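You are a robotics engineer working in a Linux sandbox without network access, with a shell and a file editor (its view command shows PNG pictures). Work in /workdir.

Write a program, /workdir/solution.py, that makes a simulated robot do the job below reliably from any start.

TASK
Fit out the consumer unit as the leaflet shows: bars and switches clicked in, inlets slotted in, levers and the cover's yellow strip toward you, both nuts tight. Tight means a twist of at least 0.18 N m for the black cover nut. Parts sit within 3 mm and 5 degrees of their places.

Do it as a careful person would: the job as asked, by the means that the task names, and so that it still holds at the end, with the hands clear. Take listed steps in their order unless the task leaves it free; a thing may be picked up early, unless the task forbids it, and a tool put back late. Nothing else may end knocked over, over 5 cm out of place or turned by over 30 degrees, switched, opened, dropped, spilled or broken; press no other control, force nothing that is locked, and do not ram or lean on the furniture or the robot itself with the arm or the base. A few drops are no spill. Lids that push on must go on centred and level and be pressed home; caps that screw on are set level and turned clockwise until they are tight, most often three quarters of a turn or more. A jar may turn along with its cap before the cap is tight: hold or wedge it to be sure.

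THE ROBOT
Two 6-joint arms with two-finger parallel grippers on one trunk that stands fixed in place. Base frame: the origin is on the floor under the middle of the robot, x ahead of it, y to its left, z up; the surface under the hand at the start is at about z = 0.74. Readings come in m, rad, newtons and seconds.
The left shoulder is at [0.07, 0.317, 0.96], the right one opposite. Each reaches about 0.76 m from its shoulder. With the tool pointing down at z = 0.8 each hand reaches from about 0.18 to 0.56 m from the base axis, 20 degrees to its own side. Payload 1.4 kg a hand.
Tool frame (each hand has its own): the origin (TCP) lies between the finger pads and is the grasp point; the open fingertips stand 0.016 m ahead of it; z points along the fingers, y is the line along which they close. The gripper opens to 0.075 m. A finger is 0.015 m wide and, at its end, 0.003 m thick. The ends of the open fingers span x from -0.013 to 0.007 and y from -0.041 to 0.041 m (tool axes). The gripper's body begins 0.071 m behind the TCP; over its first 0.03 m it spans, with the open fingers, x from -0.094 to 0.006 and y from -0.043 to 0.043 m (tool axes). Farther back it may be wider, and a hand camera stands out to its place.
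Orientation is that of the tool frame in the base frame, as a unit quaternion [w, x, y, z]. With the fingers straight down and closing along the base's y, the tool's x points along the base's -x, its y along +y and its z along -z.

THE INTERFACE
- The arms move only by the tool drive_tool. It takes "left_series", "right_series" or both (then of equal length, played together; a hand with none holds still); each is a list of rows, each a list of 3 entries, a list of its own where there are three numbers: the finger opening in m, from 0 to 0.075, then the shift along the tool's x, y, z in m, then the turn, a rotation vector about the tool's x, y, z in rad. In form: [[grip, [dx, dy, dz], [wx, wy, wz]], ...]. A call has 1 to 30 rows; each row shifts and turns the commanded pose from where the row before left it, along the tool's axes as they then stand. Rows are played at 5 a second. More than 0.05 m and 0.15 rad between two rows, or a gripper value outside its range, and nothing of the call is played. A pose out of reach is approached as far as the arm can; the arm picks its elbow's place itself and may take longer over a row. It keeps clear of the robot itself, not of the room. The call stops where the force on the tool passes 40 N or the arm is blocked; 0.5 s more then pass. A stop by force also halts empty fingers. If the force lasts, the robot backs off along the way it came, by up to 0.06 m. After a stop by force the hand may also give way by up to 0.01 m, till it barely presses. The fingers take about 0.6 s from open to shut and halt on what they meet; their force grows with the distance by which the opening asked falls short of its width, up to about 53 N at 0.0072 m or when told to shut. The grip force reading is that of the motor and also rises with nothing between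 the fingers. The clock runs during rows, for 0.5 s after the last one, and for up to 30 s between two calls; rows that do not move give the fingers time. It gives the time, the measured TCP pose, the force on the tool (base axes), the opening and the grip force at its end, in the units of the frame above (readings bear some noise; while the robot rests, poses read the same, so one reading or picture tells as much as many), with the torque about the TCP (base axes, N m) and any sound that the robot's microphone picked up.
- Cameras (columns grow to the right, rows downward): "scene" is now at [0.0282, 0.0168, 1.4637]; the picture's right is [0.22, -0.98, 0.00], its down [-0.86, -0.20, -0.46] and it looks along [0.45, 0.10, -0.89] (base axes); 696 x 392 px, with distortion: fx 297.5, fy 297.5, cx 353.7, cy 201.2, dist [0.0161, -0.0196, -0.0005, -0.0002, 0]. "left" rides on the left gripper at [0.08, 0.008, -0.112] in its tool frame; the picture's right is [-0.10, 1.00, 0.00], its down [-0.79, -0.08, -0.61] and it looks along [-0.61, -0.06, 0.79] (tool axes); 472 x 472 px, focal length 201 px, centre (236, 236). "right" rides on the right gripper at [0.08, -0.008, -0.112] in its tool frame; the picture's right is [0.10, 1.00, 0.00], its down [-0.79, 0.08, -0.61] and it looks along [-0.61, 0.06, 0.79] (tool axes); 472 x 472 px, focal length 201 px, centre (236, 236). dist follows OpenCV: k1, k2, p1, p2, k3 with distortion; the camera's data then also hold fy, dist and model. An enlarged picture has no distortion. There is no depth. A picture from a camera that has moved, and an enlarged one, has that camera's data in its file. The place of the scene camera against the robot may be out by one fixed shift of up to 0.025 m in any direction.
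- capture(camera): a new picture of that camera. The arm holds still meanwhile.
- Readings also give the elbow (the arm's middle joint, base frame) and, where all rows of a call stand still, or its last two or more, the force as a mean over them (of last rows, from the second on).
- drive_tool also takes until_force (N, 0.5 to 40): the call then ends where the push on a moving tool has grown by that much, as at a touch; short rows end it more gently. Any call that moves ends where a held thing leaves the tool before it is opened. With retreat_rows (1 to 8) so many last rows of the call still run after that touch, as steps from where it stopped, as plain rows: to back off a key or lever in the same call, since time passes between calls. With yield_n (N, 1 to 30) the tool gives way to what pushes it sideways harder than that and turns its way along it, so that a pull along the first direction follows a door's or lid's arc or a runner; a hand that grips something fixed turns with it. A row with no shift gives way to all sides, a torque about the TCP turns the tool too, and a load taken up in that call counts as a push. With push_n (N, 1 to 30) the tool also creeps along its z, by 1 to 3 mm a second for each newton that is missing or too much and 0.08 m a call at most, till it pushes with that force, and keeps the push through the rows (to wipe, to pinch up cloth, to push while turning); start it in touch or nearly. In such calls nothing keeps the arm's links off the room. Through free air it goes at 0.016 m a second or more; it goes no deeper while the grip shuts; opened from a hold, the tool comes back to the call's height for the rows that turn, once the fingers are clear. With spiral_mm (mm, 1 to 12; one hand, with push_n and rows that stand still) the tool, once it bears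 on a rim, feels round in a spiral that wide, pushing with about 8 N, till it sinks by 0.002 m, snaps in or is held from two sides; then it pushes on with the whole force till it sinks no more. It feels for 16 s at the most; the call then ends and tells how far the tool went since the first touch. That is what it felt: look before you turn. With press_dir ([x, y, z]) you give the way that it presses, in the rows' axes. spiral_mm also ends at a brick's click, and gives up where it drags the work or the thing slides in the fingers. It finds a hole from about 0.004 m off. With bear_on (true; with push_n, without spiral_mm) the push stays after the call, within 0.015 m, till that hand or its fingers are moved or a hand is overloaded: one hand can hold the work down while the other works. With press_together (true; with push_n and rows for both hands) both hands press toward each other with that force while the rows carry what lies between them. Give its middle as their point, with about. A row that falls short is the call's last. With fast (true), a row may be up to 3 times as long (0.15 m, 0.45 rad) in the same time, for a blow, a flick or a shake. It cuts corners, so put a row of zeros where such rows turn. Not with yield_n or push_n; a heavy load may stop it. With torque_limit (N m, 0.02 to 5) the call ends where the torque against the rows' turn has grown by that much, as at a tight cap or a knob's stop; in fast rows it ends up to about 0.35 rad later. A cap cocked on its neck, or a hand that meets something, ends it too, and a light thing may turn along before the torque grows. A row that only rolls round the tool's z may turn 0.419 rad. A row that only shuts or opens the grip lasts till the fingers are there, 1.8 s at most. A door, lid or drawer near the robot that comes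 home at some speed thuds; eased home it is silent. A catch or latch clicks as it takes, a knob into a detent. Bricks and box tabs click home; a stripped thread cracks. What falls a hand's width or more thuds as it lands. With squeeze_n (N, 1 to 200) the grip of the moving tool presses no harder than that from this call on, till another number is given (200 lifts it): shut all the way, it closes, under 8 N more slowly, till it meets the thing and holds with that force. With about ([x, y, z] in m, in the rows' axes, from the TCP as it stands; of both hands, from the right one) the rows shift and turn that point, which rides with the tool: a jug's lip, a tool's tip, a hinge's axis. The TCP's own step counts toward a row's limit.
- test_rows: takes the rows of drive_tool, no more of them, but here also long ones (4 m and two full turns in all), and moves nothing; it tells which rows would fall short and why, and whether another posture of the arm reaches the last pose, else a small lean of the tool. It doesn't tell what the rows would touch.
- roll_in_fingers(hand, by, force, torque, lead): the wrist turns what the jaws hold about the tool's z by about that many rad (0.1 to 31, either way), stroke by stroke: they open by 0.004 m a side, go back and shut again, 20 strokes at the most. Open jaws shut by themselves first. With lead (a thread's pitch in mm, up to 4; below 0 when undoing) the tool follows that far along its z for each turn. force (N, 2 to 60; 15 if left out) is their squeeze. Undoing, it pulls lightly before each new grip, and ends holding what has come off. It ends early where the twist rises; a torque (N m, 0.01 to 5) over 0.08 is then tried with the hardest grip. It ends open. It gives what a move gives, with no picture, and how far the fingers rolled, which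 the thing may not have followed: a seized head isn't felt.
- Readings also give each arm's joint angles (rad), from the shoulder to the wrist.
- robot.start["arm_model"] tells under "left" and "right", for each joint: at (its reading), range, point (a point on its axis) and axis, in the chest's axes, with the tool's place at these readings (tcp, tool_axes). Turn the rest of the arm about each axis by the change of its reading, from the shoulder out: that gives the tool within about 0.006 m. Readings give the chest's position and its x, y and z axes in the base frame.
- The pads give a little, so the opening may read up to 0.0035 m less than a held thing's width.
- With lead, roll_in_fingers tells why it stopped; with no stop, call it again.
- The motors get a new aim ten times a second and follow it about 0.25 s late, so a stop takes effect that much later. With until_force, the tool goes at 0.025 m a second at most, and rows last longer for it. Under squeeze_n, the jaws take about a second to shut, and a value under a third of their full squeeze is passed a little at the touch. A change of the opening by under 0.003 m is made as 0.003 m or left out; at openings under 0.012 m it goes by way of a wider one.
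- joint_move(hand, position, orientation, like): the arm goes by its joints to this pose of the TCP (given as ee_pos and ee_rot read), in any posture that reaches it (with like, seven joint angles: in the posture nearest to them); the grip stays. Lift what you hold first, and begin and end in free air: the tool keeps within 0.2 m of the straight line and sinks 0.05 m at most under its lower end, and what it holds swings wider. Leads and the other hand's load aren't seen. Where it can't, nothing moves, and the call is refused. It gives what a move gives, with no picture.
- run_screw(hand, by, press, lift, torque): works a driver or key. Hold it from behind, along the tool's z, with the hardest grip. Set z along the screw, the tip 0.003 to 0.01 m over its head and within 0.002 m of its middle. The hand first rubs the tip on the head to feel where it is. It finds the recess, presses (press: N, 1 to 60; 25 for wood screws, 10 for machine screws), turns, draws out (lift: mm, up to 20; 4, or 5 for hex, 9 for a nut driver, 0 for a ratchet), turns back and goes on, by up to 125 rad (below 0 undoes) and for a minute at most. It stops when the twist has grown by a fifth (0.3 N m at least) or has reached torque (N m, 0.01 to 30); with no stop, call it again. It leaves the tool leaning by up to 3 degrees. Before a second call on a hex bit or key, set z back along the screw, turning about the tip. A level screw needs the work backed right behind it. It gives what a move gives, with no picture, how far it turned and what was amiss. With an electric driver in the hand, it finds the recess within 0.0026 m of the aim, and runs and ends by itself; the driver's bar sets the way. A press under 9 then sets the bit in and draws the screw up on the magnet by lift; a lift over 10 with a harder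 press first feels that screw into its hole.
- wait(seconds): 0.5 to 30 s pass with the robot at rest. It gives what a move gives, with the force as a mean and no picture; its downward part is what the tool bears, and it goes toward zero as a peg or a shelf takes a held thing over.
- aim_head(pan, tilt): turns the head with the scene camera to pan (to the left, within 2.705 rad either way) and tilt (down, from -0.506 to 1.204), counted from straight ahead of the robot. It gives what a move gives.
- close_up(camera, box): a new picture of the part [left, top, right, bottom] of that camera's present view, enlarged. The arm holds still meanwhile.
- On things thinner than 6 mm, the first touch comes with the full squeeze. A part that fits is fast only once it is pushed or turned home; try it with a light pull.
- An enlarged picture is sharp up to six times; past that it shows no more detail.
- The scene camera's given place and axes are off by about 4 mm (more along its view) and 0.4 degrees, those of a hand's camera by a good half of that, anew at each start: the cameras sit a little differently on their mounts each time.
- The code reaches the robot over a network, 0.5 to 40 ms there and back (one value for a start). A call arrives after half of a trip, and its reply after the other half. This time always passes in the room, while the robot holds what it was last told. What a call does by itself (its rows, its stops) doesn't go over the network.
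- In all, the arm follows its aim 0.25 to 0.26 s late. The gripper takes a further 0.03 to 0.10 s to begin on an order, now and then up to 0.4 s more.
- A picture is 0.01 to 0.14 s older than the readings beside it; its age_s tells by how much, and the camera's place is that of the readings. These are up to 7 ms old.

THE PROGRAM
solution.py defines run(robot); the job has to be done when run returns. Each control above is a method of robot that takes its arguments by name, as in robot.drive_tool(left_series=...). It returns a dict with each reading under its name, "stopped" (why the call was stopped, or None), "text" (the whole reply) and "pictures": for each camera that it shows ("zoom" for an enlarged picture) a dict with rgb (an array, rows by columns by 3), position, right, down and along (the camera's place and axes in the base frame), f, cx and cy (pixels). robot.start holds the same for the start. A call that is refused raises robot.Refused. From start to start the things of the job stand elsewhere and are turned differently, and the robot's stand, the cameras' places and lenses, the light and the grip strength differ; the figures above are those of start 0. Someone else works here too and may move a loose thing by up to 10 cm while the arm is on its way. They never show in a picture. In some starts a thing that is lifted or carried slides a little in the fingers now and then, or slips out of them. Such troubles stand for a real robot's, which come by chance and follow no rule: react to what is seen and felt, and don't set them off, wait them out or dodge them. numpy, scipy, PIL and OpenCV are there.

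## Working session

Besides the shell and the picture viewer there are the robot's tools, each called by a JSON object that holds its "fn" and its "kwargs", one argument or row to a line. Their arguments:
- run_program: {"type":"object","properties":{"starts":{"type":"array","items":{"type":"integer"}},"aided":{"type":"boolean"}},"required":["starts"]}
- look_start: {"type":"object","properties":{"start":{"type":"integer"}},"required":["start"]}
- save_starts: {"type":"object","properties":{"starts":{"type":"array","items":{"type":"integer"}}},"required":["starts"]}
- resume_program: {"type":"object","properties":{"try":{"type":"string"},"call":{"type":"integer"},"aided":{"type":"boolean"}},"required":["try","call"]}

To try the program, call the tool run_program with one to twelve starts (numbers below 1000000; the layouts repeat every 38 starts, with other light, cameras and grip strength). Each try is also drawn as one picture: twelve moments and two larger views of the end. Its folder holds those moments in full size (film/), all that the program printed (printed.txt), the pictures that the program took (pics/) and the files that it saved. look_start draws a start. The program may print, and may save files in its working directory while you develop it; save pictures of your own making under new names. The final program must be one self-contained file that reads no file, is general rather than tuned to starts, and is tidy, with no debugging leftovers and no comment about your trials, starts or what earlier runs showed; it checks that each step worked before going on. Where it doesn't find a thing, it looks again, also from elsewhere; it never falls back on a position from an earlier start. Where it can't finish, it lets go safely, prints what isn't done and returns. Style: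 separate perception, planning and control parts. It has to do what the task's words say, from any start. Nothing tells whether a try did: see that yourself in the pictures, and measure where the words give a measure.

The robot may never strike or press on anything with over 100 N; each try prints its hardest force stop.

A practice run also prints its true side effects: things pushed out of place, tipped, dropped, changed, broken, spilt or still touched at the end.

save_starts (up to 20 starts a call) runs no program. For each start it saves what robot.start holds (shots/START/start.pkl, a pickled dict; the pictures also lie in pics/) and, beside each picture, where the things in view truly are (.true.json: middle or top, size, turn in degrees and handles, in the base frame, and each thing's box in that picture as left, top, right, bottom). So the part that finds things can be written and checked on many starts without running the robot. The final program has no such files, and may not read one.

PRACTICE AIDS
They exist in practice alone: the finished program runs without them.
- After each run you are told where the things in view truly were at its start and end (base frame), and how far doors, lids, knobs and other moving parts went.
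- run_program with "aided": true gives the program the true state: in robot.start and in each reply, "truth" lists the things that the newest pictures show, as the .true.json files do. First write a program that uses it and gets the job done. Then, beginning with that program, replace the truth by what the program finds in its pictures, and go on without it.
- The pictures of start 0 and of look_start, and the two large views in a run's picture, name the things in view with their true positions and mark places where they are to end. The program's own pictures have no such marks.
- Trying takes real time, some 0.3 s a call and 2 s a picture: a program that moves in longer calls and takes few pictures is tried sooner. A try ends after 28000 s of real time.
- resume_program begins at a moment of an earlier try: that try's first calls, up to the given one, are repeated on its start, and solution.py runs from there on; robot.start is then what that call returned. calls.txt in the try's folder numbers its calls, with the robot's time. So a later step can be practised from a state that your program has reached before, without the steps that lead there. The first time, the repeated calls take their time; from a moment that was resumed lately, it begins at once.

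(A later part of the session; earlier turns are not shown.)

```bash
cd /workdir/dev; cat src/d_vision.py src/e_detect.py
```

```text
# ======================================================================================
# Perception: fitting the models' edges to pictures
# ======================================================================================

# Brightness and two colour differences, from relative changes of red, green and blue.
CONTRAST = np.array([[0.33, 0.34, 0.33], [1.6, -1.6, 0], [0, 1.4, -1.4]])

PALETTE = np.array([WOOD, WHITE, BLUE, GREEN, RED, YELLOW], float)
WOODEN, LIGHT, DARK = 0, 1, len(PALETTE)


def classify(colours):
    """The palette entry with the nearest hue; DARK for dark shades of white."""
    hue = np.log(colours + 12) @ CONTRAST[1:].T
    nearest = np.linalg.norm(hue[:, None] - np.log(PALETTE + 12) @ CONTRAST[1:].T, axis=2).argmin(1)
    return np.where((nearest == LIGHT) & (colours.mean(1) < 100), DARK, nearest).astype(np.uint8)


def colour_table(rgb):
    """The class of every colour for the camera that took this picture of the wooden table."""
    colours = rgb[::3, ::3].reshape(-1, 3).astype(float)
    _, reddish, yellowish = (np.log(colours + 12) @ CONTRAST.T).T
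    wooden = (reddish > 0.3) & (yellowish > 0.25) & (reddish + yellowish > 0.75)
    for _ in range(3):
        gain = WOOD / np.median(colours[wooden], 0)
        wooden = classify(colours * gain) == WOODEN
    return classify((4 * np.indices((64, 64, 64)).reshape(3, -1).T + 1.5) * gain).reshape(64, 64, 64)


class Picture:
    """A picture without distortion; T is the camera's pose (x right, y down, z along)."""

    def __init__(self, data, table, T=None):
        self.rgb, self.table = data["rgb"], table
        self.f = float(data["f"])
        self.centre = np.array([data["cx"], data["cy"]]) - 0.5
        self.size = np.array(self.rgb.shape[1::-1])
        self.T = camera_pose(data) if T is None else T

    def image(self):
        return self.rgb.astype(np.float32)

    def classes(self):
        return self.table[tuple(np.moveaxis(cv2.medianBlur(self.rgb, 3) // 4, 2, 0))]

    def classes_at(self, pixels):
        cells = np.clip(np.round(pixels), 0, self.size - 1).astype(int)
        return self.classes[cells[..., 1], cells[..., 0]]

    def grid(self, points, count):
        """About so many pixels, evenly spread over the part of the picture that holds these points."""
        pixels = np.clip(self.project(points).reshape(-1, 2), 0, self.size - 1)
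        low, high = pixels.min(0), pixels.max(0) + 1
        step = np.sqrt(np.prod(high - low) / count)
        return np.mgrid[low[0]:high[0]:step, low[1]:high[1]:step].reshape(2, -1).T, step

    def pixels(self, local):
        return local[..., :2] / np.maximum(local[..., 2:], 1e-3) * self.f + self.centre

    def project(self, points):
        return self.pixels(apply(inv(self.T), points))

    def rays(self, pixels):
        flat = (np.asarray(pixels, float) - self.centre) / self.f
        return np.concatenate([flat, np.ones_like(flat[..., :1])], -1)

    def on_level(self, pixels, z):
        rays = self.rays(pixels) @ self.T[:3, :3].T
        return self.T[:3, 3] + rays * ((z - self.T[2, 3]) / rays[..., 2:])

    def holds(self, pixels, border=0):
        return ((pixels >= border) & (pixels <= self.size - 1 - border)).all(-1)


def camera_pose(data):
    axes = np.column_stack([data["right"], data["down"], data["along"]])
    return pose(data["position"], Rotation.from_matrix(axes).as_matrix())


def sample(image, pixels):
    """The image read at an array (rows, columns, 2) of places."""
    places = np.ascontiguousarray(pixels, np.float32)
    return cv2.remap(image, places, None, cv2.INTER_LINEAR, borderMode=cv2.BORDER_REPLICATE)


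class Scenery:
    """The solids of some bodies as one camera sees them, ready for ray casting."""

    def __init__(self, picture, bodies):
        self.picture = picture
        planes, corners = [], []
        for body in bodies:
            T = inv(picture.T) @ body.T
            normals = body.shape.planes[..., :3] @ T[:3, :3].T
            planes.append(np.dstack([normals, body.shape.planes[..., 3] + normals @ T[:3, 3]]))
            corners.append(apply(T, body.shape.corners))
        counts = [len(p) for p in planes]
        self.first = np.cumsum([0] + counts)
        self.body = np.r_[np.repeat(np.arange(len(bodies)), counts), -1]
        self.colour = np.vstack([b.shape.colour for b in bodies] + [WOOD])
        self.sharp = np.concatenate([b.shape.sharp for b in bodies] + [[True]])
        self.planes = np.concatenate(planes).astype(np.float32)
        corners = np.concatenate(corners)
        pixels = picture.pixels(corners)
        self.low, self.high = pixels.min(1), pixels.max(1)
        self.in_view = np.flatnonzero((corners[..., 2].max(1) > 0) & (self.high > 0).all(1)
                                      & (self.low < picture.size).all(1))

    def cast(self, pixels):
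        """For each pixel: the solid seen there (-1 for the table), its depth, its shaded colour."""
        low, high = self.low[self.in_view], self.high[self.in_view]
        u, v = pixels[:, :1], pixels[:, 1:]
        ray, near = np.nonzero((u >= low[:, 0]) & (u <= high[:, 0]) & (v >= low[:, 1]) & (v <= high[:, 1]))
        near = self.in_view[near]
        planes = self.planes[near]
        slope = (planes[..., :3] @ self.picture.rays(pixels).astype(np.float32)[ray, :, None])[..., 0]
        reach = planes[..., 3] / np.where(np.abs(slope) < 1e-9, 1e-9, slope)
        entries = np.where(slope < 0, reach, -np.inf)
        face, entry = entries.argmax(1), entries.max(1)
        hits = np.flatnonzero((entry > 0) & (entry <= np.where(slope >= 0, reach, np.inf).min(1)))
        hits = hits[np.argsort(-entry[hits])]
        solid, depth, upward = np.full(len(pixels), -1), np.full(len(pixels), np.inf), np.ones(len(pixels))
        solid[ray[hits]], depth[ray[hits]] = near[hits], entry[hits]
        upward[ray[hits]] = planes[hits, face[hits], :3] @ self.picture.T[2, :3]
        return solid, depth, self.colour[solid] * (0.66 + 0.34 * upward)[:, None]


class Outline:
    """Points on the visible edges of some bodies, with the change of colour due across each."""
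    STEP = 1.6  # pixels to either side at which the colours are compared

    def __init__(self, picture, bodies, others=(), most=250):
        self.picture, self.bodies = picture, bodies
        scenery = Scenery(picture, list(bodies) + list(others))
        chosen = [self._facing(body, most) for body in bodies]
        self.body = np.repeat(np.arange(len(bodies)), [len(c) for c in chosen])
        self.index = np.concatenate(chosen)
        self.points = np.concatenate([b.shape.points[c] for b, c in zip(bodies, chosen)])
        self.directions = np.concatenate([b.shape.directions[c] for b, c in zip(bodies, chosen)])
        own = np.concatenate([b.shape.owner[c] for b, c in zip(bodies, chosen)]) + scenery.first[self.body]
        self.update()
        sides = np.concatenate([self.pixels - self.STEP * self.across, self.pixels + self.STEP * self.across])
        solid, depth, colour = (a.reshape((2, -1) + a.shape[1:]) for a in scenery.cast(sides))
        hidden = (solid != own) & (depth < self.local[:, 2] * (1 - 6 / picture.f) - 0.5 * MM)
        self.change = np.log((colour[1] + 12) / (colour[0] + 12)) @ CONTRAST.T
        self.keep((solid == own).any(0) & ~hidden.any(0) & scenery.sharp[solid].all(0)
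                  & (np.linalg.norm(self.change, axis=1) > 0.15))

    def _facing(self, body, most):
        shape, T = body.shape, inv(self.picture.T) @ body.T
        inside = np.flatnonzero(self.picture.holds(self.picture.pixels(apply(T, shape.points)), 3))
        toward = inv(T)[:3, 3] - shape.points[inside]
        front = (shape.normals[inside] * toward[:, None]).sum(-1) > 0
        seen = np.where(shape.smooth[inside], front[:, 0] != front[:, 1], front.any(1))
        return inside[seen][:most * (4 if shape.radius > 0.1 else 1)]

    def keep(self, mask):
        for name in ("body", "index", "points", "directions", "change"):
            setattr(self, name, getattr(self, name)[mask])
        self.update()

    def update(self):
        """Follows the present poses of the bodies and of the camera."""
        T = np.array([inv(self.picture.T) @ b.T for b in self.bodies])[self.body]
        self.local = (T[:, :3, :3] @ self.points[..., None])[..., 0] + T[:, :3, 3]
        along = (T[:, :3, :3] @ self.directions[..., None])[..., 0]
        self.pixels = self.picture.pixels(self.local)
        flat = unit(along[:, :2] * self.local[:, 2:] - self.local[:, :2] * along[:, 2:])
        self.across = flat[:, ::-1] * [1, -1]

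    def leverage(self):
        """The points, and how many pixels each moves across its edge for a shift in space."""
        depth = np.maximum(self.local[:, 2:], 1e-3)
        toward = -(self.across * self.local[:, :2]).sum(1, keepdims=True) / depth
        rate = np.hstack([self.across, toward]) * self.picture.f / depth
        return apply(self.picture.T, self.local), rate @ self.picture.T[:3, :3].T

    def search(self, reach):
        """How far across each edge the picture shows it, and how clearly (0 to 1)."""
        if not len(self.pixels):
            return np.zeros(0), np.zeros(0)
        steps = np.arange(-reach - 2, reach + 3.0)
        line = self.pixels[:, None] + steps[:, None] * self.across[:, None]
        along = (self.across[:, ::-1] * [1, -1])[:, None]
        profile = sum(sample(self.picture.image, line + k * along) for k in (-1.5, 0, 1.5)) / 3
        weights = (unit(self.change) @ CONTRAST) / (profile.mean(1) + 12)
        value = (profile * weights[:, None]).sum(-1)
        response = value[:, 2:] - value[:, :-2]
        left, middle, right = response[:, :-2], response[:, 1:-1], response[:, 2:]
        due = 0.03 + 0.2 * np.linalg.norm(self.change, axis=1, keepdims=True)
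        clear = np.where((middle >= left) & (middle > right), np.tanh(np.maximum(middle, 0) / due) ** 2, 0)
        best = (clear * np.exp(-0.5 * (steps[2:-2] / reach) ** 2)).argmax(1)
        rows = np.arange(len(best))
        a, b, c = left[rows, best], middle[rows, best], right[rows, best]
        fine = np.clip(0.5 * (c - a) / np.maximum(2 * b - a - c, 1e-6), -0.5, 0.5)
        return steps[2:-2][best] + fine, clear[rows, best]


class Freedom:
    """A rigid motion that some bodies or cameras may share, with its spread beforehand."""

    def __init__(self, members, pivot, shift=0, turn=0, axes=np.eye(3), basis=None):
        self.members, self.pivot = list(members), np.array(pivot, float)
        spread = np.r_[np.broadcast_to(shift, 3), np.broadcast_to(turn, 3)]
        self.basis = (np.kron(np.eye(2), axes) * spread)[:, spread > 0] if basis is None else basis
        self.used = np.zeros(self.basis.shape[1])

    def move(self, amount):
        self.used = self.used + amount
        twist = self.basis @ amount
        step = shifted(turned(np.eye(4), twist[3:], self.pivot), twist[:3])
        self.pivot = self.pivot + twist[:3]
        for member in self.members:
            member.T = step @ member.T

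    def share(self, outline):
        """For each point: 1 if it moves against the camera, -1 if the camera does, else 0."""
        moves = np.array([body in self.members for body in outline.bodies], float)
        return moves[outline.body] - (outline.picture in self.members)


def sliding(body, shift, turn):
    """The freedom of a thing that rests on a level surface."""
    return Freedom([body], body.middle, (shift, shift, 0), (0, 0, turn))


class Fit:
    """Moves bodies and cameras, within their freedoms, until the edges lie on the pictures'."""
    WEIGHT = 0.25  # neighbouring points on an edge do not tell independent things

    def __init__(self, pictures, bodies, freedoms, others=(), reaches=(10, 5, 3), most=250):
        self.bodies, self.freedoms = list(bodies), freedoms
        for reach in reaches:
            self.outlines = [Outline(p, self.bodies, others, most) for p in pictures]
            for _ in range(2):
                self._step(reach)
        found = [o.search(3) for o in self.outlines]
        offset, clear = (np.concatenate(column) for column in zip(*found))
        self.body = np.concatenate([o.body for o in self.outlines])
        self.agreement = np.minimum(clear / 0.5, 1) * np.exp(-0.5 * (offset / 1.5) ** 2)

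    def _step(self, reach):
        rows, offsets, weights = [], [], []
        for outline in self.outlines:
            offset, clear = outline.search(reach)
            points, rate = outline.leverage()
            rows.append(np.hstack([np.hstack([rate, np.cross(points - f.pivot, rate)]) @ f.basis
                                   * f.share(outline)[:, None] for f in self.freedoms]))
            offsets.append(offset)
            weights.append(clear)
        J, offset, weight = np.vstack(rows), np.concatenate(offsets), np.concatenate(weights)
        used = np.concatenate([f.used for f in self.freedoms])
        amount = np.zeros(len(used))
        for scale in np.geomspace(0.7 * reach, max(0.6, 0.15 * reach), 5):
            w = self.WEIGHT * weight / (1 + ((offset - J @ amount) / scale) ** 2) ** 2 / scale ** 2
            self.information = (J.T * w) @ J + np.eye(len(used))
            amount = np.linalg.solve(self.information, (J.T * w) @ offset - used)
        cuts = np.cumsum([len(f.used) for f in self.freedoms])[:-1]
        for freedom, part in zip(self.freedoms, np.split(amount, cuts)):
            freedom.move(part)
        for outline in self.outlines:
            outline.update()

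    def support(self, *bodies):
        """The share of these bodies' visible edge points that the pictures confirm, and their count."""
        mine = np.isin(self.body, [self.bodies.index(b) for b in bodies or self.bodies])
        return float(self.agreement[mine].sum() / (mine.sum() + 3)), int(mine.sum())


# ======================================================================================
# Perception: finding things on the table
# ======================================================================================

USUAL_UPS = {"main switch": (EZ, EX, -EX), "leakage switch": (EZ, EX, -EX),
             "earth bar": (EZ, EY), "neutral bar": (EZ, EY), "leaflet": (rot(25 * DEG * EX) @ EZ,)}
FALLEN_UPS = {"main switch": (EY, -EY), "leakage switch": (EY, -EY), "breaker": (EX, -EX, EY, -EY),
              "earth bar": (EX,), "neutral bar": (EX,), "inlet": (EY,), "nut": (-EZ, unit((0, 1, 0.31)))}


def stitched(tiles):
    """One picture's data from enlarged parts of the same view."""
    f = np.mean([t["f"] for t in tiles])
    low = np.min([-np.array([t["cx"], t["cy"]]) / t["f"] for t in tiles], 0)
    high = np.max([(np.array(t["rgb"].shape[1::-1]) - (t["cx"], t["cy"])) / t["f"] for t in tiles], 0)
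    (width, height), (cx, cy) = ((high - low) * f).astype(int), -low * f
    rgb = np.zeros((height, width, 3), np.uint8)
    for t in tiles:
        k = f / t["f"]
        warp = np.array([[k, 0, cx - 0.5 - k * (t["cx"] + 1.5)], [0, k, cy - 0.5 - k * (t["cy"] + 1.5)]])
        padded = cv2.copyMakeBorder(t["rgb"], 2, 2, 2, 2, cv2.BORDER_REPLICATE)
        cv2.warpAffine(padded, warp, (width, height), rgb, cv2.INTER_LINEAR, cv2.BORDER_TRANSPARENT)
    return dict(tiles[0], rgb=rgb, f=f, cx=cx, cy=cy)


def coloured_like(picture, body, others, count=900):
    """How well a body's colours match the picture: the share, and a weighted area (cm2)."""
    pixels, step = picture.grid(apply(body.T, body.shape.corners), count)
    scenery = Scenery(picture, [body] + list(others))
    solid, depth, _ = scenery.cast(pixels)
    mine = scenery.body[solid] == 0
    due, seen = classify(scenery.colour)[solid[mine]], picture.classes_at(pixels[mine])
    plain = np.isin(due, (LIGHT, DARK))
    match = np.where(due == seen, 1, 0.4 * (plain & np.isin(seen, (LIGHT, DARK))))
    area = (100 * step * depth[mine] / picture.f) ** 2
    return match.sum() / (len(match) + 1), float((area * np.where(plain, 2 * match - 1, 4 * match - 1)).sum())


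def interfere(a, b):
    """Whether two bodies would take up the same room."""
    for one, other in ((a, b), (b, a)):
        core = one.shape.middle + 0.7 * (one.shape.points[:60] - one.shape.middle)
        heights = other.shape.planes[..., :3] @ apply(inv(other.T) @ one.T, core).T - other.shape.planes[..., 3:]
        if (heights < 0).all(1).any(0).mean() > 0.15:
            return True
    return False


def near(body, others, margin=0.02):
    return [other for other in others if other is not body
            and np.linalg.norm(other.middle - body.middle) < other.shape.radius + body.shape.radius + margin]


def read_lever(picture, body, others):
    """Settles the side of a switch's lever and notes how red it is; the outline tells neither."""
    kinds = WIDE_SWITCHES if body.kind in WIDE_SWITCHES else [body.kind]
    poses = [body.T, body.T @ pose(rotation=rot(np.pi * EZ))]
    match = np.array([[coloured_like(picture, Body(kind, T), others, 5000)[1] for T in poses] for kind in kinds])
    body.T = poses[int(match[:, 1].max() > match[:, 0].max() + 0.03)]
    body.redness += match[0].max() - match[-1].max()


def sort_wide_switches(bodies):
    """Makes the reddest of the wide switches the main one."""
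    wide = sorted((body for body in bodies if body.kind in WIDE_SWITCHES), key=lambda body: -body.redness)
    for body, kind in zip(wide, sorted((body.kind for body in wide), key=WIDE_SWITCHES.index)):
        body.kind = kind


class Finder:
    """Searches a picture, laid flat on the table's plane, for the top views of things."""
    CELL = 1.25 * MM
    DIRECTIONS = 8

    def __init__(self, picture, low=(0.05, -0.9), high=(1.25, 0.9)):
        self.picture, self.low = picture, np.array(low)
        x, y = np.mgrid[low[0]:high[0]:self.CELL, low[1]:high[1]:self.CELL]
        pixels = picture.project(np.dstack([x, y, np.full_like(x, TABLE_Z)])).astype(np.float32)
        self.seen = picture.holds(pixels)
        self.classes = cv2.remap(picture.classes, pixels, None, cv2.INTER_NEAREST, borderValue=DARK)
        self.table = self._table_outline()
        self.on_table = cv2.fillConvexPoly(np.zeros_like(self.classes), self.table, 1)
        flat = cv2.GaussianBlur(np.log(sample(picture.image, pixels) + 12) @ CONTRAST.T.astype(np.float32), (0, 0), 0.6)
        dx, dy = (cv2.Sobel(flat, -1, *order, scale=0.25) for order in ((0, 1), (1, 0)))
        twice, strength = (dx + 1j * dy) ** 2 @ np.ones(3, np.complex64), (dx * dx + dy * dy).sum(2)
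        self.direction = self._direction(np.angle(twice) / 2)
        self.edge = (strength > 0.06 ** 2) & (cv2.dilate(self.classes, np.ones((3, 3))) != WOODEN)

    def _direction(self, angle):
        return np.round(angle / np.pi * self.DIRECTIONS).astype(int) % self.DIRECTIONS

    def _table_outline(self):
        wood = cv2.morphologyEx((self.classes == WOODEN).astype(np.uint8), cv2.MORPH_OPEN, np.ones((7, 7)))
        pieces = cv2.findContours(wood, cv2.RETR_EXTERNAL, cv2.CHAIN_APPROX_SIMPLE)[0]
        return cv2.convexHull(max(pieces, key=cv2.contourArea, default=np.zeros((1, 1, 2), np.int32)))

    @functools.cache
    def _marks(self, stride):
        """For each cell, bits for its colour class and for the directions of the edges near it."""
        marks = np.left_shift(1 << self.DIRECTIONS, self.classes.astype(np.uint16))
        disc = cv2.getStructuringElement(cv2.MORPH_ELLIPSE, (stride + 1 | 1,) * 2)
        for d in range(self.DIRECTIONS):
            marks |= cv2.dilate((self.edge & (self.direction == d)).astype(np.uint8), disc) << d
        return (marks * self.on_table).ravel()

    @staticmethod
    @functools.cache
    def _top_view(kind, up):
        """Points on a resting thing with their colour bits, and points on its edges with their normals' angles."""
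        body = Body(kind, resting(kind, up))
        view = {"rgb": np.zeros((400, 400, 3)), "f": 3 * 180 / body.shape.radius, "cx": 200, "cy": 200}
        above = Picture(view, None, pose((0, 0, TABLE_Z + 3), np.diag([1, -1, -1])))
        pixels, _ = above.grid(apply(body.T, body.shape.corners), 400)
        scenery = Scenery(above, [body])
        solid, depth, _ = scenery.cast(pixels)
        hits = np.random.default_rng(0).permutation(np.flatnonzero((solid >= 0) & (depth > 2.9)))[:40]
        faces = apply(above.T, above.rays(pixels[hits]) * depth[hits, None])
        bits = 1 << Finder.DIRECTIONS + classify(scenery.colour[solid[hits]]).astype(int)
        faces[::4] = faces[::4] * (0.9, 0.9, 0) + (0, 0, TABLE_Z + 5 * MM)
        bits[::4] = 0xFE << Finder.DIRECTIONS
        outline = Outline(above, [body], most=600)
        outline.keep(outline.local[:, 2] > 2.9)
        beside = np.vstack([outline.pixels + side * 12 * outline.across for side in SIDES])
        bare = np.random.default_rng(0).permutation(np.flatnonzero(scenery.cast(beside)[0] < 0))[:24]
        around = apply(above.T, above.rays(beside[bare]) * np.tile(outline.local[:, 2], 2)[bare, None])
        faces, bits = np.vstack([faces, around]), np.r_[bits, [1 << Finder.DIRECTIONS + WOODEN] * len(bare)]
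        edges, along = apply(body.T, outline.points[:60]), outline.directions[:60] @ body.T[:3, :3].T
        return faces, bits.astype(np.uint16), edges, np.arctan2(along[:, 1], along[:, 0]) + np.pi / 2

    def guesses(self, kind, up, taken, count):
        """The best matching places of a thing that rests with this axis up, away from those taken."""
        faces, bits, edges, normals = self._top_view(kind, tuple(up))
        radius, eye = SHAPES[kind].radius, self.picture.T[:3, 3]
        stride = 7 if radius > 0.1 else 3 if radius > 0.05 else 2
        marks = self._marks(stride)
        room = cv2.erode(self.on_table, np.ones((9, 9)))
        room &= cv2.dilate((self.seen & (self.classes != WOODEN)).astype(np.uint8), np.ones((stride ** 2,) * 2))
        for body in taken:
            corners = apply(body.T, body.shape.corners)
            behind = self.picture.on_level(self.picture.project(corners), np.minimum(corners[..., 2:], TABLE_Z + 0.03))
            for hidden in (behind[..., 1::-1] - self.low[::-1]) / self.CELL:
                cv2.fillConvexPoly(room, cv2.convexHull(np.clip(hidden, -3000, 3000).astype(np.int32)), 0)
        places = self.low + np.argwhere(room[::stride, ::stride]) * stride * self.CELL

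        def cells(xy):
            return (np.round(xy / self.CELL) @ (self.classes.shape[1], 1)).astype(np.int32)

        points = np.vstack([faces, edges])
        spread = ((eye[2] - TABLE_Z) / np.maximum(eye[2] - points[:, 2], 0.02))[:, None]
        starts = cells(spread[:, None] * (places - eye[:2]))
        found = [np.zeros((0, 4))]
        for yaw in np.arange(0, 2 * np.pi, 1.2 * stride * self.CELL / radius):
            offsets = cells(spread * (points @ rot(yaw * EZ).T)[:, :2] + eye[:2] - self.low)[:, None]
            due = np.r_[bits, 1 << self._direction(normals + yaw - 0.12) | 1 << self._direction(normals + yaw + 0.12)]
            due = due.astype(np.uint16)[:, None]
            likely = np.flatnonzero((marks.take(starts[:10] + offsets[:10], mode="clip") & due[:10] > 0).sum(0) >= 5)
            hits = marks.take(starts[:, likely] + offsets, mode="clip") & due > 0
            score = (hits[:len(faces)].mean(0) + hits[len(faces):].mean(0)) / 2
            found.append(np.column_stack([score, places[likely], np.full(len(likely), yaw)])[score > 0.4])
        found, best = np.vstack(found), []
        while len(found) and len(best) < count:
            _, x, y, yaw = found[found[:, 0].argmax()]
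            best.append(Body(kind, resting(kind, up, x, y, yaw)))
            found = found[np.hypot(found[:, 1] - x, found[:, 2] - y) > 0.4 * radius]
        return best

    def find(self, kinds, known, fallen=False):
        """Bodies of the listed kinds, as far as the picture shows them beside those known."""
        wanted, found, options = list(kinds), [], []
        for kind in dict.fromkeys(wanted):
            for up in USUAL_UPS.get(kind, (EZ,)) + FALLEN_UPS.get(kind, ()) * fallen:
                options += self.guesses(kind, up, known, wanted.count(kind) + 3)
        worth = {body: self._worth(body, known, 0.45) for body in options}
        while worth and max(worth.values()) > 0:
            guess = max(worth, key=worth.get)
            del worth[guess]
            body = self.polished(guess, known + found) if guess.kind in wanted else None
            if body and not any(interfere(body, other) for other in near(body, known + found)):
                wanted.remove(body.kind)
                found.append(body)
                for other in near(body, worth):
                    worth[other] = 0 if interfere(body, other) else self._worth(other, known + found, 0.45)
        for body in found:
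            if body.kind in SWITCHES:
                read_lever(self.picture, body, near(body, known + found))
        return found + self.find(wanted, known + found, fallen) if found and wanted else found

    def polished(self, guess, known):
        """The best fit near a guess; rows of holes and screws also fit one step further on."""
        shifts = [side * 8 * MM * axis for axis in guess.T[:3, :3].T if abs(axis[2]) < 0.1 for side in SIDES]
        options = [guess] + [Body(guess.kind, shifted(guess.T, shift)) for shift in shifts]
        worth = [self._worth(body, known, 0.62) for body in options]
        return options[np.argmax(worth)] if max(worth) > 0 else None

    def _worth(self, body, known, least):
        others = near(body, known)
        fit = Fit([self.picture], [body], [sliding(body, 4 * MM, 8 * DEG)], others, reaches=(6, 3), most=150)
        share, area = coloured_like(self.picture, body, others, 400)
        support, _ = fit.support()
        body.q = (round(support, 2), round(share, 2))
        return area * support ** 6 if support > least and share > 0.5 else 0

    def find_large(self, kind, known):
        """The one large thing of this kind, in a picture whose camera may be higher or lower than given."""
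        options = []
        for guess in self.guesses(kind, USUAL_UPS.get(kind, (EZ,))[0], known, 3):
            for body in (guess, Body(kind, turned(guess.T, np.pi * EZ))):
                trial = copy.copy(self.picture)
                freedoms = [sliding(body, 0.01, 3 * DEG), Freedom([trial], body.middle, (0, 0, 0.015), 0, trial.T[:3, :3])]
                options.append((Fit([trial], [body], freedoms, known, (14, 7, 3), 120).support()[0], body))
        support, body = max(options, key=lambda option: option[0], default=(0, None))
        return [body] if support > 0.3 else []


def survey(picture, kinds):
    """The table's outline and the things on it; sets the camera's height and tilt right on the way."""
    def settle(bodies, spread, reaches):
        camera = Freedom([picture], picture.T[:3, 3], (0, 0, 0.015), (0.3 * DEG, 0.3 * DEG, 0))
        Fit([picture], bodies, [camera] + [sliding(body, spread, 2 * DEG) for body in bodies], (), reaches, 150)

    finder, bodies = Finder(picture), []
    for kind in ("leaflet", "unit", "cover"):
        bodies += finder.find_large(kind, bodies)
    if bodies:
        settle(bodies, 0.02, (16, 8, 4))
        finder = Finder(picture)
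        bodies = [finder.polished(body, []) or body for body in bodies]
        bodies += finder.find([kind for kind in kinds if kind != "cover"], bodies)
        sort_wide_switches(bodies)
        settle(bodies, 0.01, (3, 3))
    return finder.low + finder.table[:, 0, ::-1] * finder.CELL, bodies
```

```bash
cd /workdir/dev; cat src/f_track.py src/g_world.py src/h_plan.py
```

```text
# ======================================================================================
# Perception: where a hand truly is
# ======================================================================================


class ArmModel:
    """Learns from the hand's camera how the true tool pose differs from the motors' readings.

    A Kalman filter holds six values each for: the place of the arm's foot, the joints' offsets,
    their sag, their play, the play taken up by weight, the tool's seat, and a rest that is
    only valid near the present posture.
    """
    FOOT, OFFSET, SAG, PLAY, DROOP, SEAT, REST = (slice(k, k + 6) for k in range(0, 42, 6))
    USUAL = 1e-3 * np.ravel([[0, 0, 0, 0, -10, 0], [0] * 6, [0, 0.6, -0.5, 8, 6, 1], [-2.8, -0.7, 0, -0.4, -0.8, -0.8],
                             [0, 0, 0, 1.5, 2, 1.3], [0] * 6, [0] * 6])
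    SPREAD = 1e-3 * np.ravel([[25, 25, 6, 5, 12, 8], [15, 15, 15, 55, 50, 40], [0, 1, 1.5, 4, 5, 3], [0.7] * 6,
                              [0, 0, 0, 1.5, 1.5, 2], [1.5, 1.5, 1.5, 5, 5, 5], [0.8, 0.8, 0.7, 2.5, 2.5, 2.5]])
    HALF_PLAY = 0.003

    def __init__(self, kinematics):
        self.kinematics = kinematics
        self.values, self.covariance = self.USUAL.copy(), np.diag(self.SPREAD ** 2)

    def _motion(self, *parts):
        twist = sum(self.values[part] for part in parts)
        return pose(twist[:3], rot(twist[3:]))

    def _joint_errors(self, q, play):
        """The matrix that turns the filter's values into errors of the joint angles."""
        load = self.kinematics.weight_torques(q)
        factors = (0, 1, load, play, np.tanh(load / 0.08), 0, 0)
        return np.hstack([np.eye(6) * factor for factor in factors])

    def tool(self, q, play=0.0):
        true = q + self._joint_errors(q, play) @ self.values
        return self._motion(self.FOOT) @ self.kinematics.forward(true) @ self._motion(self.SEAT, self.REST)

    def rough_chain(self, q):
        """Joints' points and axes and the tool's pose for many readings, without sag and play."""
        points, axes, T = self.kinematics.chain(q + self.values[self.OFFSET])
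        foot = self._motion(self.FOOT)
        return apply(foot, points), axes, foot @ T @ self._motion(self.SEAT, self.REST)

    def rough_joints(self, T):
        """Readings for many tool poses, without sag and play, and their room to the limits."""
        plain = inv(self._motion(self.FOOT)) @ T @ inv(self._motion(self.SEAT, self.REST))
        return self.kinematics.inverse(plain, self.values[self.OFFSET])

    def joints(self, T, play=0.0):
        q, _ = self.rough_joints(T)
        return q + self.values[self.OFFSET] - self._joint_errors(q, play) @ self.values

    def moved(self, change):
        """Forgets the local rest as the joints move away."""
        keep = np.ones(42)
        keep[self.REST] = np.exp(-0.15 - np.linalg.norm(change) / 0.7)
        self.values *= keep
        self.covariance = self.covariance * np.outer(keep, keep) + np.diag((1 - keep ** 2) * self.SPREAD ** 2)

    def _effect(self, q, play):
        T = self.kinematics.forward(q)
        H = self.kinematics.jacobian(q + self.values[self.OFFSET]) @ self._joint_errors(q, play)
        H[:, self.SEAT] = H[:, self.REST] = np.kron(np.eye(2), self.tool(q, play)[:3, :3])
        H[:, self.FOOT] = np.eye(6)
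        H[:3, 3:6] = np.cross(np.eye(3), T[:3, 3]).T
        return H

    def _widened(self, slip):
        """The covariance, if the arm is taken to have slipped so many times beyond what is usual."""
        return self.covariance + np.diag(slip * np.r_[[0] * 36, [0.005] * 3, [0.012] * 3]) ** 2

    def doubt(self, q, play=0.0, slip=0):
        """A root of the covariance of the tool's shift and turn."""
        H = self._effect(q, play)
        return np.linalg.cholesky(H @ self._widened(slip) @ H.T)

    def learn(self, q, play, T, left, slip=0):
        """Takes in that the tool was seen at T; `left` is the covariance left, in units of the doubt."""
        self.covariance = self._widened(slip)
        root = self.doubt(q, play)
        gain = np.linalg.solve(root, self._effect(q, play) @ self.covariance).T
        for _ in range(3):
            now = self.tool(q, play)
            self.values += gain @ np.linalg.solve(root, np.r_[T[:3, 3] - now[:3, 3], rotvec(T @ inv(now))])
        self.covariance += gain @ (left - np.eye(6)) @ gain.T


def align_roughly(picture, freedom, world, carried):
    """Moves a badly known camera until the picture shows wood where the table is bare."""
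    grid = np.mgrid[4:picture.size[0]:14, 4:picture.size[1]:14].reshape(2, -1).T.astype(float)
    scenery = Scenery(picture, carried + world.bodies)
    solid, depth, _ = scenery.cast(grid)
    on_things = scenery.body[solid] >= len(carried)
    things = apply(picture.T, picture.rays(grid[on_things]) * depth[on_things, None])
    wood = picture.on_level(grid[solid < 0], TABLE_Z)
    wood = wood[world.inside_table(wood) > 0][::2]
    random = np.random.default_rng(0)
    mean, covariance = np.zeros(6), np.eye(6)
    for _ in range(6):
        amounts = random.multivariate_normal(mean, covariance, 1000)
        twists = amounts @ freedom.basis.T
        moved = (np.vstack([things, wood]) - freedom.pivot - twists[:, None, :3]) @ rot(twists[:, 3:]) + freedom.pivot
        wooden = picture.classes_at(picture.project(moved)) == WOODEN
        score = wooden[:, len(things):].sum(1) - wooden[:, :len(things)].sum(1) - 0.3 * (amounts ** 2).sum(1)
        best = amounts[np.argsort(-score)[:50]]
        mean, covariance = best.mean(0), np.cov(best.T)
    freedom.move(best[0])


class World:
    """What is known of the table and of the things on it."""

    def __init__(self, outline, bodies):
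        self.bodies = bodies
        self.trunk = Body("trunk", np.eye(4))
        hull = ConvexHull(outline)
        self.table_edges = hull.equations

    def of_kind(self, kind):
        return [body for body in self.bodies if body.kind == kind]

    @property
    def unit(self):
        return self.of_kind("unit")[0]

    def loose(self, kind=None):
        return [body for body in self.bodies if not body.fixed and kind in (None, body.kind)]

    def others(self, body):
        return [other for other in self.bodies + [self.trunk] if other is not body]

    def inside_table(self, points):
        """How far points lie inside the table's edge."""
        return -(points[:, :2] @ self.table_edges[:, :2].T + self.table_edges[:, 2]).max(1)

    def has_room(self, body, T):
        """Whether a thing could rest at T, on the table and clear of all others."""
        points = apply(T, body.shape.points[:300])
        overhang = 0.03 if body.kind == "cover" else -0.01
        return self.inside_table(points).min() > -overhang and all(
            other.shape.distance(apply(inv(other.T), points), 0.01).min() > 8 * MM for other in self.others(body))


# ======================================================================================
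# Planning: grasps, set-downs and ways
# ======================================================================================

PAD = np.array([-1, 0, 8]) * MM  # the point of the tool that is put on a pinch
OPEN, FINGER_GAP = 0.075, 6 * MM
TILTS = np.arange(0, 360, 5) * DEG


def mirrored(*points):
    return sorted({(sx * x, sy * y, z) for x, y, z in points for sx in SIDES for sy in SIDES})


def pinches(kind):
    """Where a thing can be held: closing axis, width, points (mm), cost to carry and to mount it so."""
    never = np.inf
    if kind in SWITCHES:
        width, aside = (17.7, 2) if kind == "breaker" else (35.7, 7)
        return [(EY, 44.2, [(0, 0, 56)], 0, 0), (EY, 44.2, [(0, 0, 58.5)], 0.05, 0.05),
                (EY, 44.2, mirrored((aside, 0, 58)), 0.1, never), (EX, width, [(0, 0, 48)], 0.1, never),
                (EX, width, mirrored((0, 26, 32)), 0.4, never), (EZ, 44, mirrored((aside, 34, 22)), 0.5, never)]
    if kind in BARS:
        return [(EY, 13, [(0, 0, 12)], 0, 0), (EY, 13, [(0, 0, 14.5)], 0.1, 0.1),
                (EX, 60, mirrored((0, 3.5, 11)), 0.05, never), (EX, 60, mirrored((0, 4.5, 14)), 0.15, never),
                (EX, 60, mirrored((0, 6, 14)), 0.3, never), (EX, 60, [(0, 0, 16.5)], 0.3, 0.8),
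                (EZ, 26, mirrored((0, 3.5, 13)), 0.2, never), (EZ, 26, mirrored((14, 6, 13)), 0.4, never)]
    if kind == "inlet":
        return [(EY, 14.8, [(0, 0, 22)], 0, 0), (EY, 14.8, [(0, 0, 29)], 0.1, 0.1),
                (EX, 44, [(0, 0, 24)], 0.2, never), (EX, 44, [(0, 0, 35), (0, 0, 37.5)], 0.4, 0.8),
                (EX, 44, mirrored((0, 2.5, 24), (0, 5, 26)), 0.3, never), (EZ, 36, mirrored((0, 2.5, 18)), 0.2, never)]
    if kind == "nut":
        return [(EX, 24, [(0, 0, 21)], 0, 0), (EX, 24, mirrored((0, 0, 15), (0, 2, 20)), 0.3, never)]
    return [(EY, 52.8, [(0, 0, 43)], 0, 0), (EY, 52.8, [(0, 0, 45.5)], 0.2, 0.2),
            (EY, 52.8, mirrored((40, 0, 43)), 0.5, 0.5), (EY, 52.8, mirrored((80, 0, 43)), 1.2, never)]


class Grasps:
    """All grasps of one kind of thing, as arrays over (pinch and side, tilt)."""

    def __init__(self, kind):
        poses, rest = [], []
        for axis, width, points, carry, mount in pinches(kind):
            for point, side in itertools.product(points, SIDES):
                across = np.roll(axis, 1)
                R = rot(TILTS[:, None] * axis) @ np.column_stack([np.cross(side * axis, across), side * axis, across])
                poses.append(pose(np.array(point) * MM - R @ PAD, R))
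                rest.append((width * MM, carry, mount))
        self.T = np.array(poses)
        self.width, carry, self.mount_cost = np.repeat(np.array(rest).T[..., None], len(TILTS), 2)
        centres = gripper_points(self.T, self.width + 2 * FINGER_GAP)
        slack = (SHAPES[kind].distance(centres, 0.04) - GRIPPER[:, 3]).min(-1)
        self.cost = np.where(slack > 1.4 * MM, carry, np.inf)


grasps_of = functools.cache(Grasps)


def gripper_spheres():
    """Spheres that fill the shut gripper: centre, radius, and the side to which each opens."""
    rows = [(-44, 0, z, 30, 0) for z in (-100, -130, -160)] + [(-83, 0, -98, 15, 0), (88, 0, -123, 17, 0)]
    rows += [(x, 0, -122, 9, 0) for x in (0, 20, 40, 60)]
    rows += [(x, y, -76, 12, 0) for x in (-82, -57, -31, -6) for y in (-33, -11, 11, 33)]
    for side in SIDES:
        rows += [(x, side * y, z, 2, side) for x, z in ((-92, -54), (4, -54), (-44, -65)) for y in (6, 18, 30)]
        for z in (14.6, 10, 5, -1, -8, -16, -25, -35, -48):
            back = np.interp(-z, (-16, 34, 48), (-5, -54, -78))
            radius = np.interp(-z, (-16, 10, 52), (1.3, 4, 13))
            count = int(np.ceil((6.5 - back) / (radius + 6))) + 1
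            rows += [(x, side * radius, z, radius, side) for x in np.linspace(back + 1.4 * radius, 6.5 - radius, count)]
    return np.array(rows) * (MM, MM, MM, MM, 1)


GRIPPER = gripper_spheres()


def gripper_points(T, opening):
    local = GRIPPER[:, :3] + (np.asarray(opening)[..., None] / 2 * GRIPPER[:, 4])[..., None] * EY
    return local @ np.swapaxes(T[..., :3, :3], -1, -2) + T[..., None, :3, 3]


def arm_spheres(model, q, opening):
    """Centres and radii, margins included, of spheres round gripper, wrist and forearm."""
    joints, axes, T = model.rough_chain(q)
    wrist = [joints[:, 4] + s * axes[:, 4] for s in (0, 0.035, 0.07)]
    forearm = [joints[:, 3] + s * (joints[:, 2] - joints[:, 3]) for s in (0, 0.2, 0.4)]
    centres = np.concatenate([gripper_points(T, opening), np.stack(wrist + forearm, 1)], 1)
    return centres, np.r_[GRIPPER[:, 3] + 0.03 * np.linalg.norm(GRIPPER[:, :3] - 2 * PAD, axis=1), [0.048] * 6]


def slack(centres, radii, bodies, far=0.03):
    """For each set of spheres, its distance from each body, up to `far`."""
    result = np.full((len(centres), len(bodies)), far)
    points, radii = centres.reshape(-1, 3), np.broadcast_to(radii, centres.shape[:2]).ravel()
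    (x, y, z), reach = np.ascontiguousarray(points.T), radii + far
    for k, body in enumerate(bodies):
        middle, half = body.middle, np.abs(body.T[:3, :3]) @ (body.shape.high - body.shape.middle)
        close = np.flatnonzero(np.abs(y - middle[1]) < half[1] + reach)
        close = close[(np.abs(x[close] - middle[0]) < half[0] + reach[close]) & (z[close] < middle[2] + half[2] + reach[close])]
        if len(close):
            distance = body.shape.distance(apply(inv(body.T), points[close]), reach[close]) - radii[close]
            np.minimum.at(result[:, k], close // centres.shape[1], distance)
    return result


def same_poses(kind, T):
    """The poses in which a thing looks and fits as in this one."""
    count = 24 if kind == "nut" else 2 if kind in BARS + ("inlet",) else 1
    return list(T @ pose(rotation=rot(np.arange(count)[:, None] * 2 * np.pi / count * EZ)))


Move = collections.namedtuple("Move", "cost hand width pick place target final blockers")


class Planner:
    """Finds the cheapest chain of grasps and set-downs that brings a thing to its place."""
    LIFT = 0.06
    LEAST_ROOM = 0.07
    BLOCKER_COST = 2.5

    def __init__(self, world, models):
        self.world, self.models = world, models

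    def free_spots(self, body, away_from=(), count=6):
        """Roomy places on the table, well apart and within easy reach."""
        x, y = np.mgrid[0.22:0.62:0.015, -0.66:0.67:0.015].reshape(2, -1)
        spots = np.column_stack([x, y, np.full_like(x, TABLE_Z)])
        need = 0.1 if body.kind == "cover" else body.shape.radius
        room = slack(spots[:, None], 0.0, self.world.others(body), need + 0.08).min(1) - need
        room = np.minimum(room, 3 * (self.world.inside_table(spots) - need - 0.01))
        reach = np.array([np.linalg.norm(spots[:, :2] - m.kinematics.root[:2], axis=1) for m in self.models.values()])
        usable = (room > 8 * MM) & (reach.min(0) < 0.52)
        for other in away_from:
            usable &= np.linalg.norm(spots - other.middle, axis=1) > 0.15
        strain = np.maximum(np.abs(reach - 0.38) - 0.06, 0)
        chosen = []
        for cost in itertools.islice(itertools.cycle((strain[0], strain[1], strain.sum(0))), count):
            worth = np.where(usable, room - cost - 0.05 * np.linalg.norm(spots - body.middle, axis=1), -np.inf)
            if worth.max() > -np.inf:
                chosen.append(spots[worth.argmax()])
                usable &= np.linalg.norm(spots - chosen[-1], axis=1) > 0.07
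        return chosen

    def _stations(self, body, away_from=()):
        """Poses in which the thing could be set down on the way: as it rests now, or upright."""
        up = np.round(body.T[2, :3])
        ups = [EZ] if up[2] > 0 else [EZ, up] if up[2] == 0 and body.kind != "nut" else [EZ, FALLEN_UPS["nut"][1]]
        return [resting(body.kind, up, x, y, yaw) for x, y, _ in self.free_spots(body, away_from)
                for up in ups for yaw in np.arange(0, 360, 20) * DEG]

    def _reach_costs(self, grasps, poses):
        """Costs over (pose, hand, pinch, tilt) as far as the arms' reach and the table decide them."""
        costs = np.full((len(poses), len(HANDS)) + grasps.cost.shape, np.inf, np.float32)
        heights = poses[:, 2].round(4)
        for height in np.unique(heights, axis=0):
            rows = np.flatnonzero((heights == height).all(1))
            T = poses[rows[0]] @ grasps.T
            level = (np.abs(T[..., 2, 1]) < 0.15) & (T[..., 2, 2] < -0.2) & np.isfinite(grasps.cost)
            low = gripper_points(T[level], grasps.width[level])[..., 2] - GRIPPER[:, 3] + 0.04 * (GRIPPER[:, 2] - 0.016)
            pinch, tilt = np.argwhere(level)[low.min(1) > TABLE_Z + MM].T
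            tools = poses[rows, None] @ grasps.T[pinch, tilt]
            for h, hand in enumerate(HANDS):
                (q, room), (_, above) = (self.models[hand].rough_joints(shifted(tools, z * EZ)) for z in (0, self.LIFT))
                room = np.minimum(np.minimum(room, above), 1.25 - np.abs(q[..., 4]))
                cost = grasps.cost[pinch, tilt] / 2 + 0.3 * (1 + tools[..., 2, 2]) + 0.5 * np.exp(-np.abs(room) / 0.12)
                costs[rows[:, None], h, pinch, tilt] = np.where(room > self.LEAST_ROOM, cost, np.inf)
        return costs

    def _slack(self, hand, tools, widths, bodies):
        q, _ = self.models[hand].rough_joints(tools)
        return slack(*arm_spheres(self.models[hand], q, widths + 2 * FINGER_GAP), bodies, 0.012)

    def _add_clutter(self, costs, grasps, T, bodies, prices):
        """Adds to one pose's costs what it takes to pass close by bodies or to move them away."""
        for h, hand in enumerate(HANDS):
            open_ = np.isfinite(costs[h])
            if open_.any():
                gaps = self._slack(hand, T @ grasps.T[open_], grasps.width[open_], bodies)
                costs[h][open_] += np.where(gaps < MM, prices, 0).sum(1) + 0.4 * np.exp(-np.abs(gaps).min(1) / (3 * MM))

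    def first_move(self, body, place=None, keep=(), shunned=()):
        """The first move toward a place in the unit, or, without one, out of the way of those to keep."""
        grasps, others = grasps_of(body.kind), self.world.others(body)
        starts = same_poses(body.kind, body.T) if body.kind == "nut" else [body.T]
        goals = [] if place is None else same_poses(body.kind, place)
        stations = self._stations(body, keep)
        poses = np.array(starts + stations + goals)
        role = np.repeat(["start", "station", "goal"], [len(starts), len(stations), len(goals)])
        costs = self._reach_costs(grasps, poses)
        upright = -grasps.T[..., 2, 2]
        costs[role == "goal"] += grasps.mount_cost + (60 if body.kind == "nut" else 6) * (1 - upright)
        for tool in shunned:
            likeness = np.einsum("ij,...ij", tool[:3, :3], (poses[role == "start", None, None] @ grasps.T)[..., :3, :3])
            costs[role == "start"] += 0.6 * (likeness > 2.85)[:, None]
        checked = np.zeros(len(poses), bool)
        while True:
            cost, chain, (h, pinch, tilt) = self._cheapest(costs, role, "goal" if goals else "station")
            if not np.isfinite(cost):
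                return None
            if checked[chain].all():
                break
            for node in set(chain) - set(np.flatnonzero(checked)):
                movable = [not (b.fixed or b in keep or b.kind == "cover" or role[node] == "station") for b in others]
                self._add_clutter(costs[node], grasps, poses[node], others, np.where(movable, self.BLOCKER_COST, np.inf))
                if role[node] == "station" and not self.world.has_room(body, poses[node]):
                    costs[node] = np.inf
                checked[node] = True
        pick, width = poses[chain[0]] @ grasps.T[pinch, tilt], grasps.width[pinch, tilt]
        final = role[chain[1]] == "goal"
        lean = 0 if final else min(self.LEANS, key=lambda k: costs[chain[1], h, pinch].take(tilt + k, mode="wrap") + self.LEANS[k])
        tool = poses[chain[1]] @ grasps.T[pinch].take(tilt + lean, 0, mode="wrap")
        gaps = self._slack(HANDS[h], np.array([pick, tool]), np.full(2, width), others).min(0)
        return Move(cost, HANDS[h], width, pick, tool, poses[chain[1]], final, [b for b, g in zip(others, gaps) if g < MM])

    # A thing may be let go leaning by so many steps of tilt, at this cost; it then settles by itself.
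    LEANS = {0: 0, 1: 0.15, -1: 0.15, 2: 0.5, -2: 0.5}

    def _cheapest(self, costs, role, aim):
        """The cost of the best chain, the poses along it, and its first grasp."""
        arrive = costs.copy()
        for lean, price in self.LEANS.items():
            np.minimum(arrive, np.roll(costs, -lean, -1) + price, arrive, where=(role == "station")[:, None, None, None])
        leave, arrive = costs.reshape(len(costs), -1), arrive.reshape(len(costs), -1)
        ends = np.where(role == aim, 0, np.inf).astype(np.float32)
        to_go = ends
        for _ in range(4):
            holding = arrive + np.where(role == "start", np.inf, to_go)[:, None]
            options = 1 + leave + holding.min(0)
            to_go = np.minimum(ends, options.min(1))
        chain = [np.where(role == "start", to_go, np.inf).argmin()]
        while role[chain[-1]] != aim and np.isfinite(to_go[chain[-1]]):
            chain.append(holding[:, options[chain[-1]].argmin()].argmin())
        self.chain = [(role[n], np.unravel_index(options[n].argmin(), costs.shape[1:])) for n in chain[:-1]]
        return to_go[chain[0]], chain, np.unravel_index(options[chain[0]].argmin(), costs.shape[1:])


class Router:
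    """Finds a way through free air for one arm and what it holds."""
    MARGIN = 0.025

    def __init__(self, world, model, opening, load):
        self.bodies, self.model, self.opening = world.others(None), model, opening
        self.load = load  # points on the held thing, in the tool's frame
        self.low, self.high = model.kinematics.low + 0.04, model.kinematics.high - 0.04
        self.low[2] = max(self.low[2], -1.22)

    def _spheres(self, q):
        centres, radii = arm_spheres(self.model, q, np.full(len(q), self.opening))
        T = self.model.rough_chain(q)[2]
        load = self.load @ np.swapaxes(T[:, :3, :3], 1, 2) + T[:, None, :3, 3]
        return np.concatenate([centres, load], 1), np.r_[radii, np.zeros(len(self.load))]

    def _lifted(self, q, height):
        """A posture above this one with nothing lower than the height, leaning outward if need be."""
        centres, radii = self._spheres(q[None])
        rise = max(TABLE_Z + height - (centres[0, :, 2] - radii).min(), 0)
        T = shifted(self.model.rough_chain(q)[2], rise * EZ)
        out = np.array([np.cos(q[0]), np.sin(q[0]), 0])
        options = [shifted(turned(T, lean * np.cross(out, EZ)), -0.04 * lean * out) for lean in np.arange(0, 1, 0.04)]
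        joints, room = self.model.rough_joints(np.array(options))
        return np.clip(joints[np.minimum(room, 0.06).argmax()], self.low, self.high)

    def _judge(self, corners):
        """The way through these corners, rounded off, and by how much it lacks room."""
        way = np.vstack([np.linspace(a, b, 3 + int(np.abs(b - a) @ (14, 14, 12, 7, 6, 4)), endpoint=False)
                         for a, b in zip(corners, corners[1:])] + [corners[-1]])
        way[1:-1] = (way[:-2] + 4 * way[1:-1] + way[2:]) / 6
        centres, radii = self._spheres(way)
        room = np.minimum(slack(centres, radii, self.bodies, self.MARGIN).min(1), (centres[..., 2] - radii).min(1) - TABLE_Z)
        need = self.MARGIN
        for end in (0, -1):
            away = np.linalg.norm(centres - centres[end], axis=2).min(1)
            need = np.minimum(need, room[end] - 3 * MM + 0.3 * np.maximum(away - 0.03, 0))
        return way, np.maximum(need - room, 0).sum()

    def way(self, start, goal):
        """Joint angles from start to goal, or None."""
        random, best, least = np.random.default_rng(0), None, np.inf
        for trial in range(250):
            if trial < 3:
                corners = np.array([start] + [self._lifted(q, 0.115 + 0.04 * trial) for q in (start, goal)] + [goal])
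                corners = np.insert(corners, 2, corners[1:3].mean(0), 0)
            else:
                corners = best.copy()
                k = random.integers(1, 4)
                corners[k] = np.clip(corners[k] + random.normal(0, random.choice((0.05, 0.15, 0.4)), 6), self.low, self.high)
            way, lack = self._judge(corners)
            if lack < 2 * MM:
                return way
            if lack < least:
                best, least = corners, lack
        return None

    def viewpoints(self, mount, count=40):
        """Postures all over the work space, high enough for an arm that is badly known, with things in view."""
        q = np.random.default_rng(0).uniform((-1.1, -0.3, -0.9, -0.3, -0.9, -1.9), (1.1, 1.1, 1, 1.45, 0.9, 1.9), (6000, 6))
        T = self.model.rough_chain(q)[2]
        points = np.vstack([apply(body.T, body.shape.points[:int(150 * body.shape.radius)])
                            for body in self.bodies if body.kind not in ("leaflet", "trunk")])
        local = (points - (T @ mount)[:, None, :3, 3]) @ (T @ mount)[:, :3, :3]
        x, y, z = np.moveaxis(local, 2, 0)
        in_view = ((np.abs(x) < z) & (y > -z) & (y < 0.1 * z) & (z < 0.45)).sum(1)
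        q = q[(T[:, 2, 2] < -0.6) & (np.abs(T[:, 2, 3] - 0.93) < 0.05) & (in_view > 30)][:6 * count]
        centres, radii = self._spheres(q)
        return q[((centres[..., 2] - radii).min(1) > TABLE_Z + 0.125) & (slack(centres, radii, self.bodies, 0.07).min(1) > 0.06)][:count]
```

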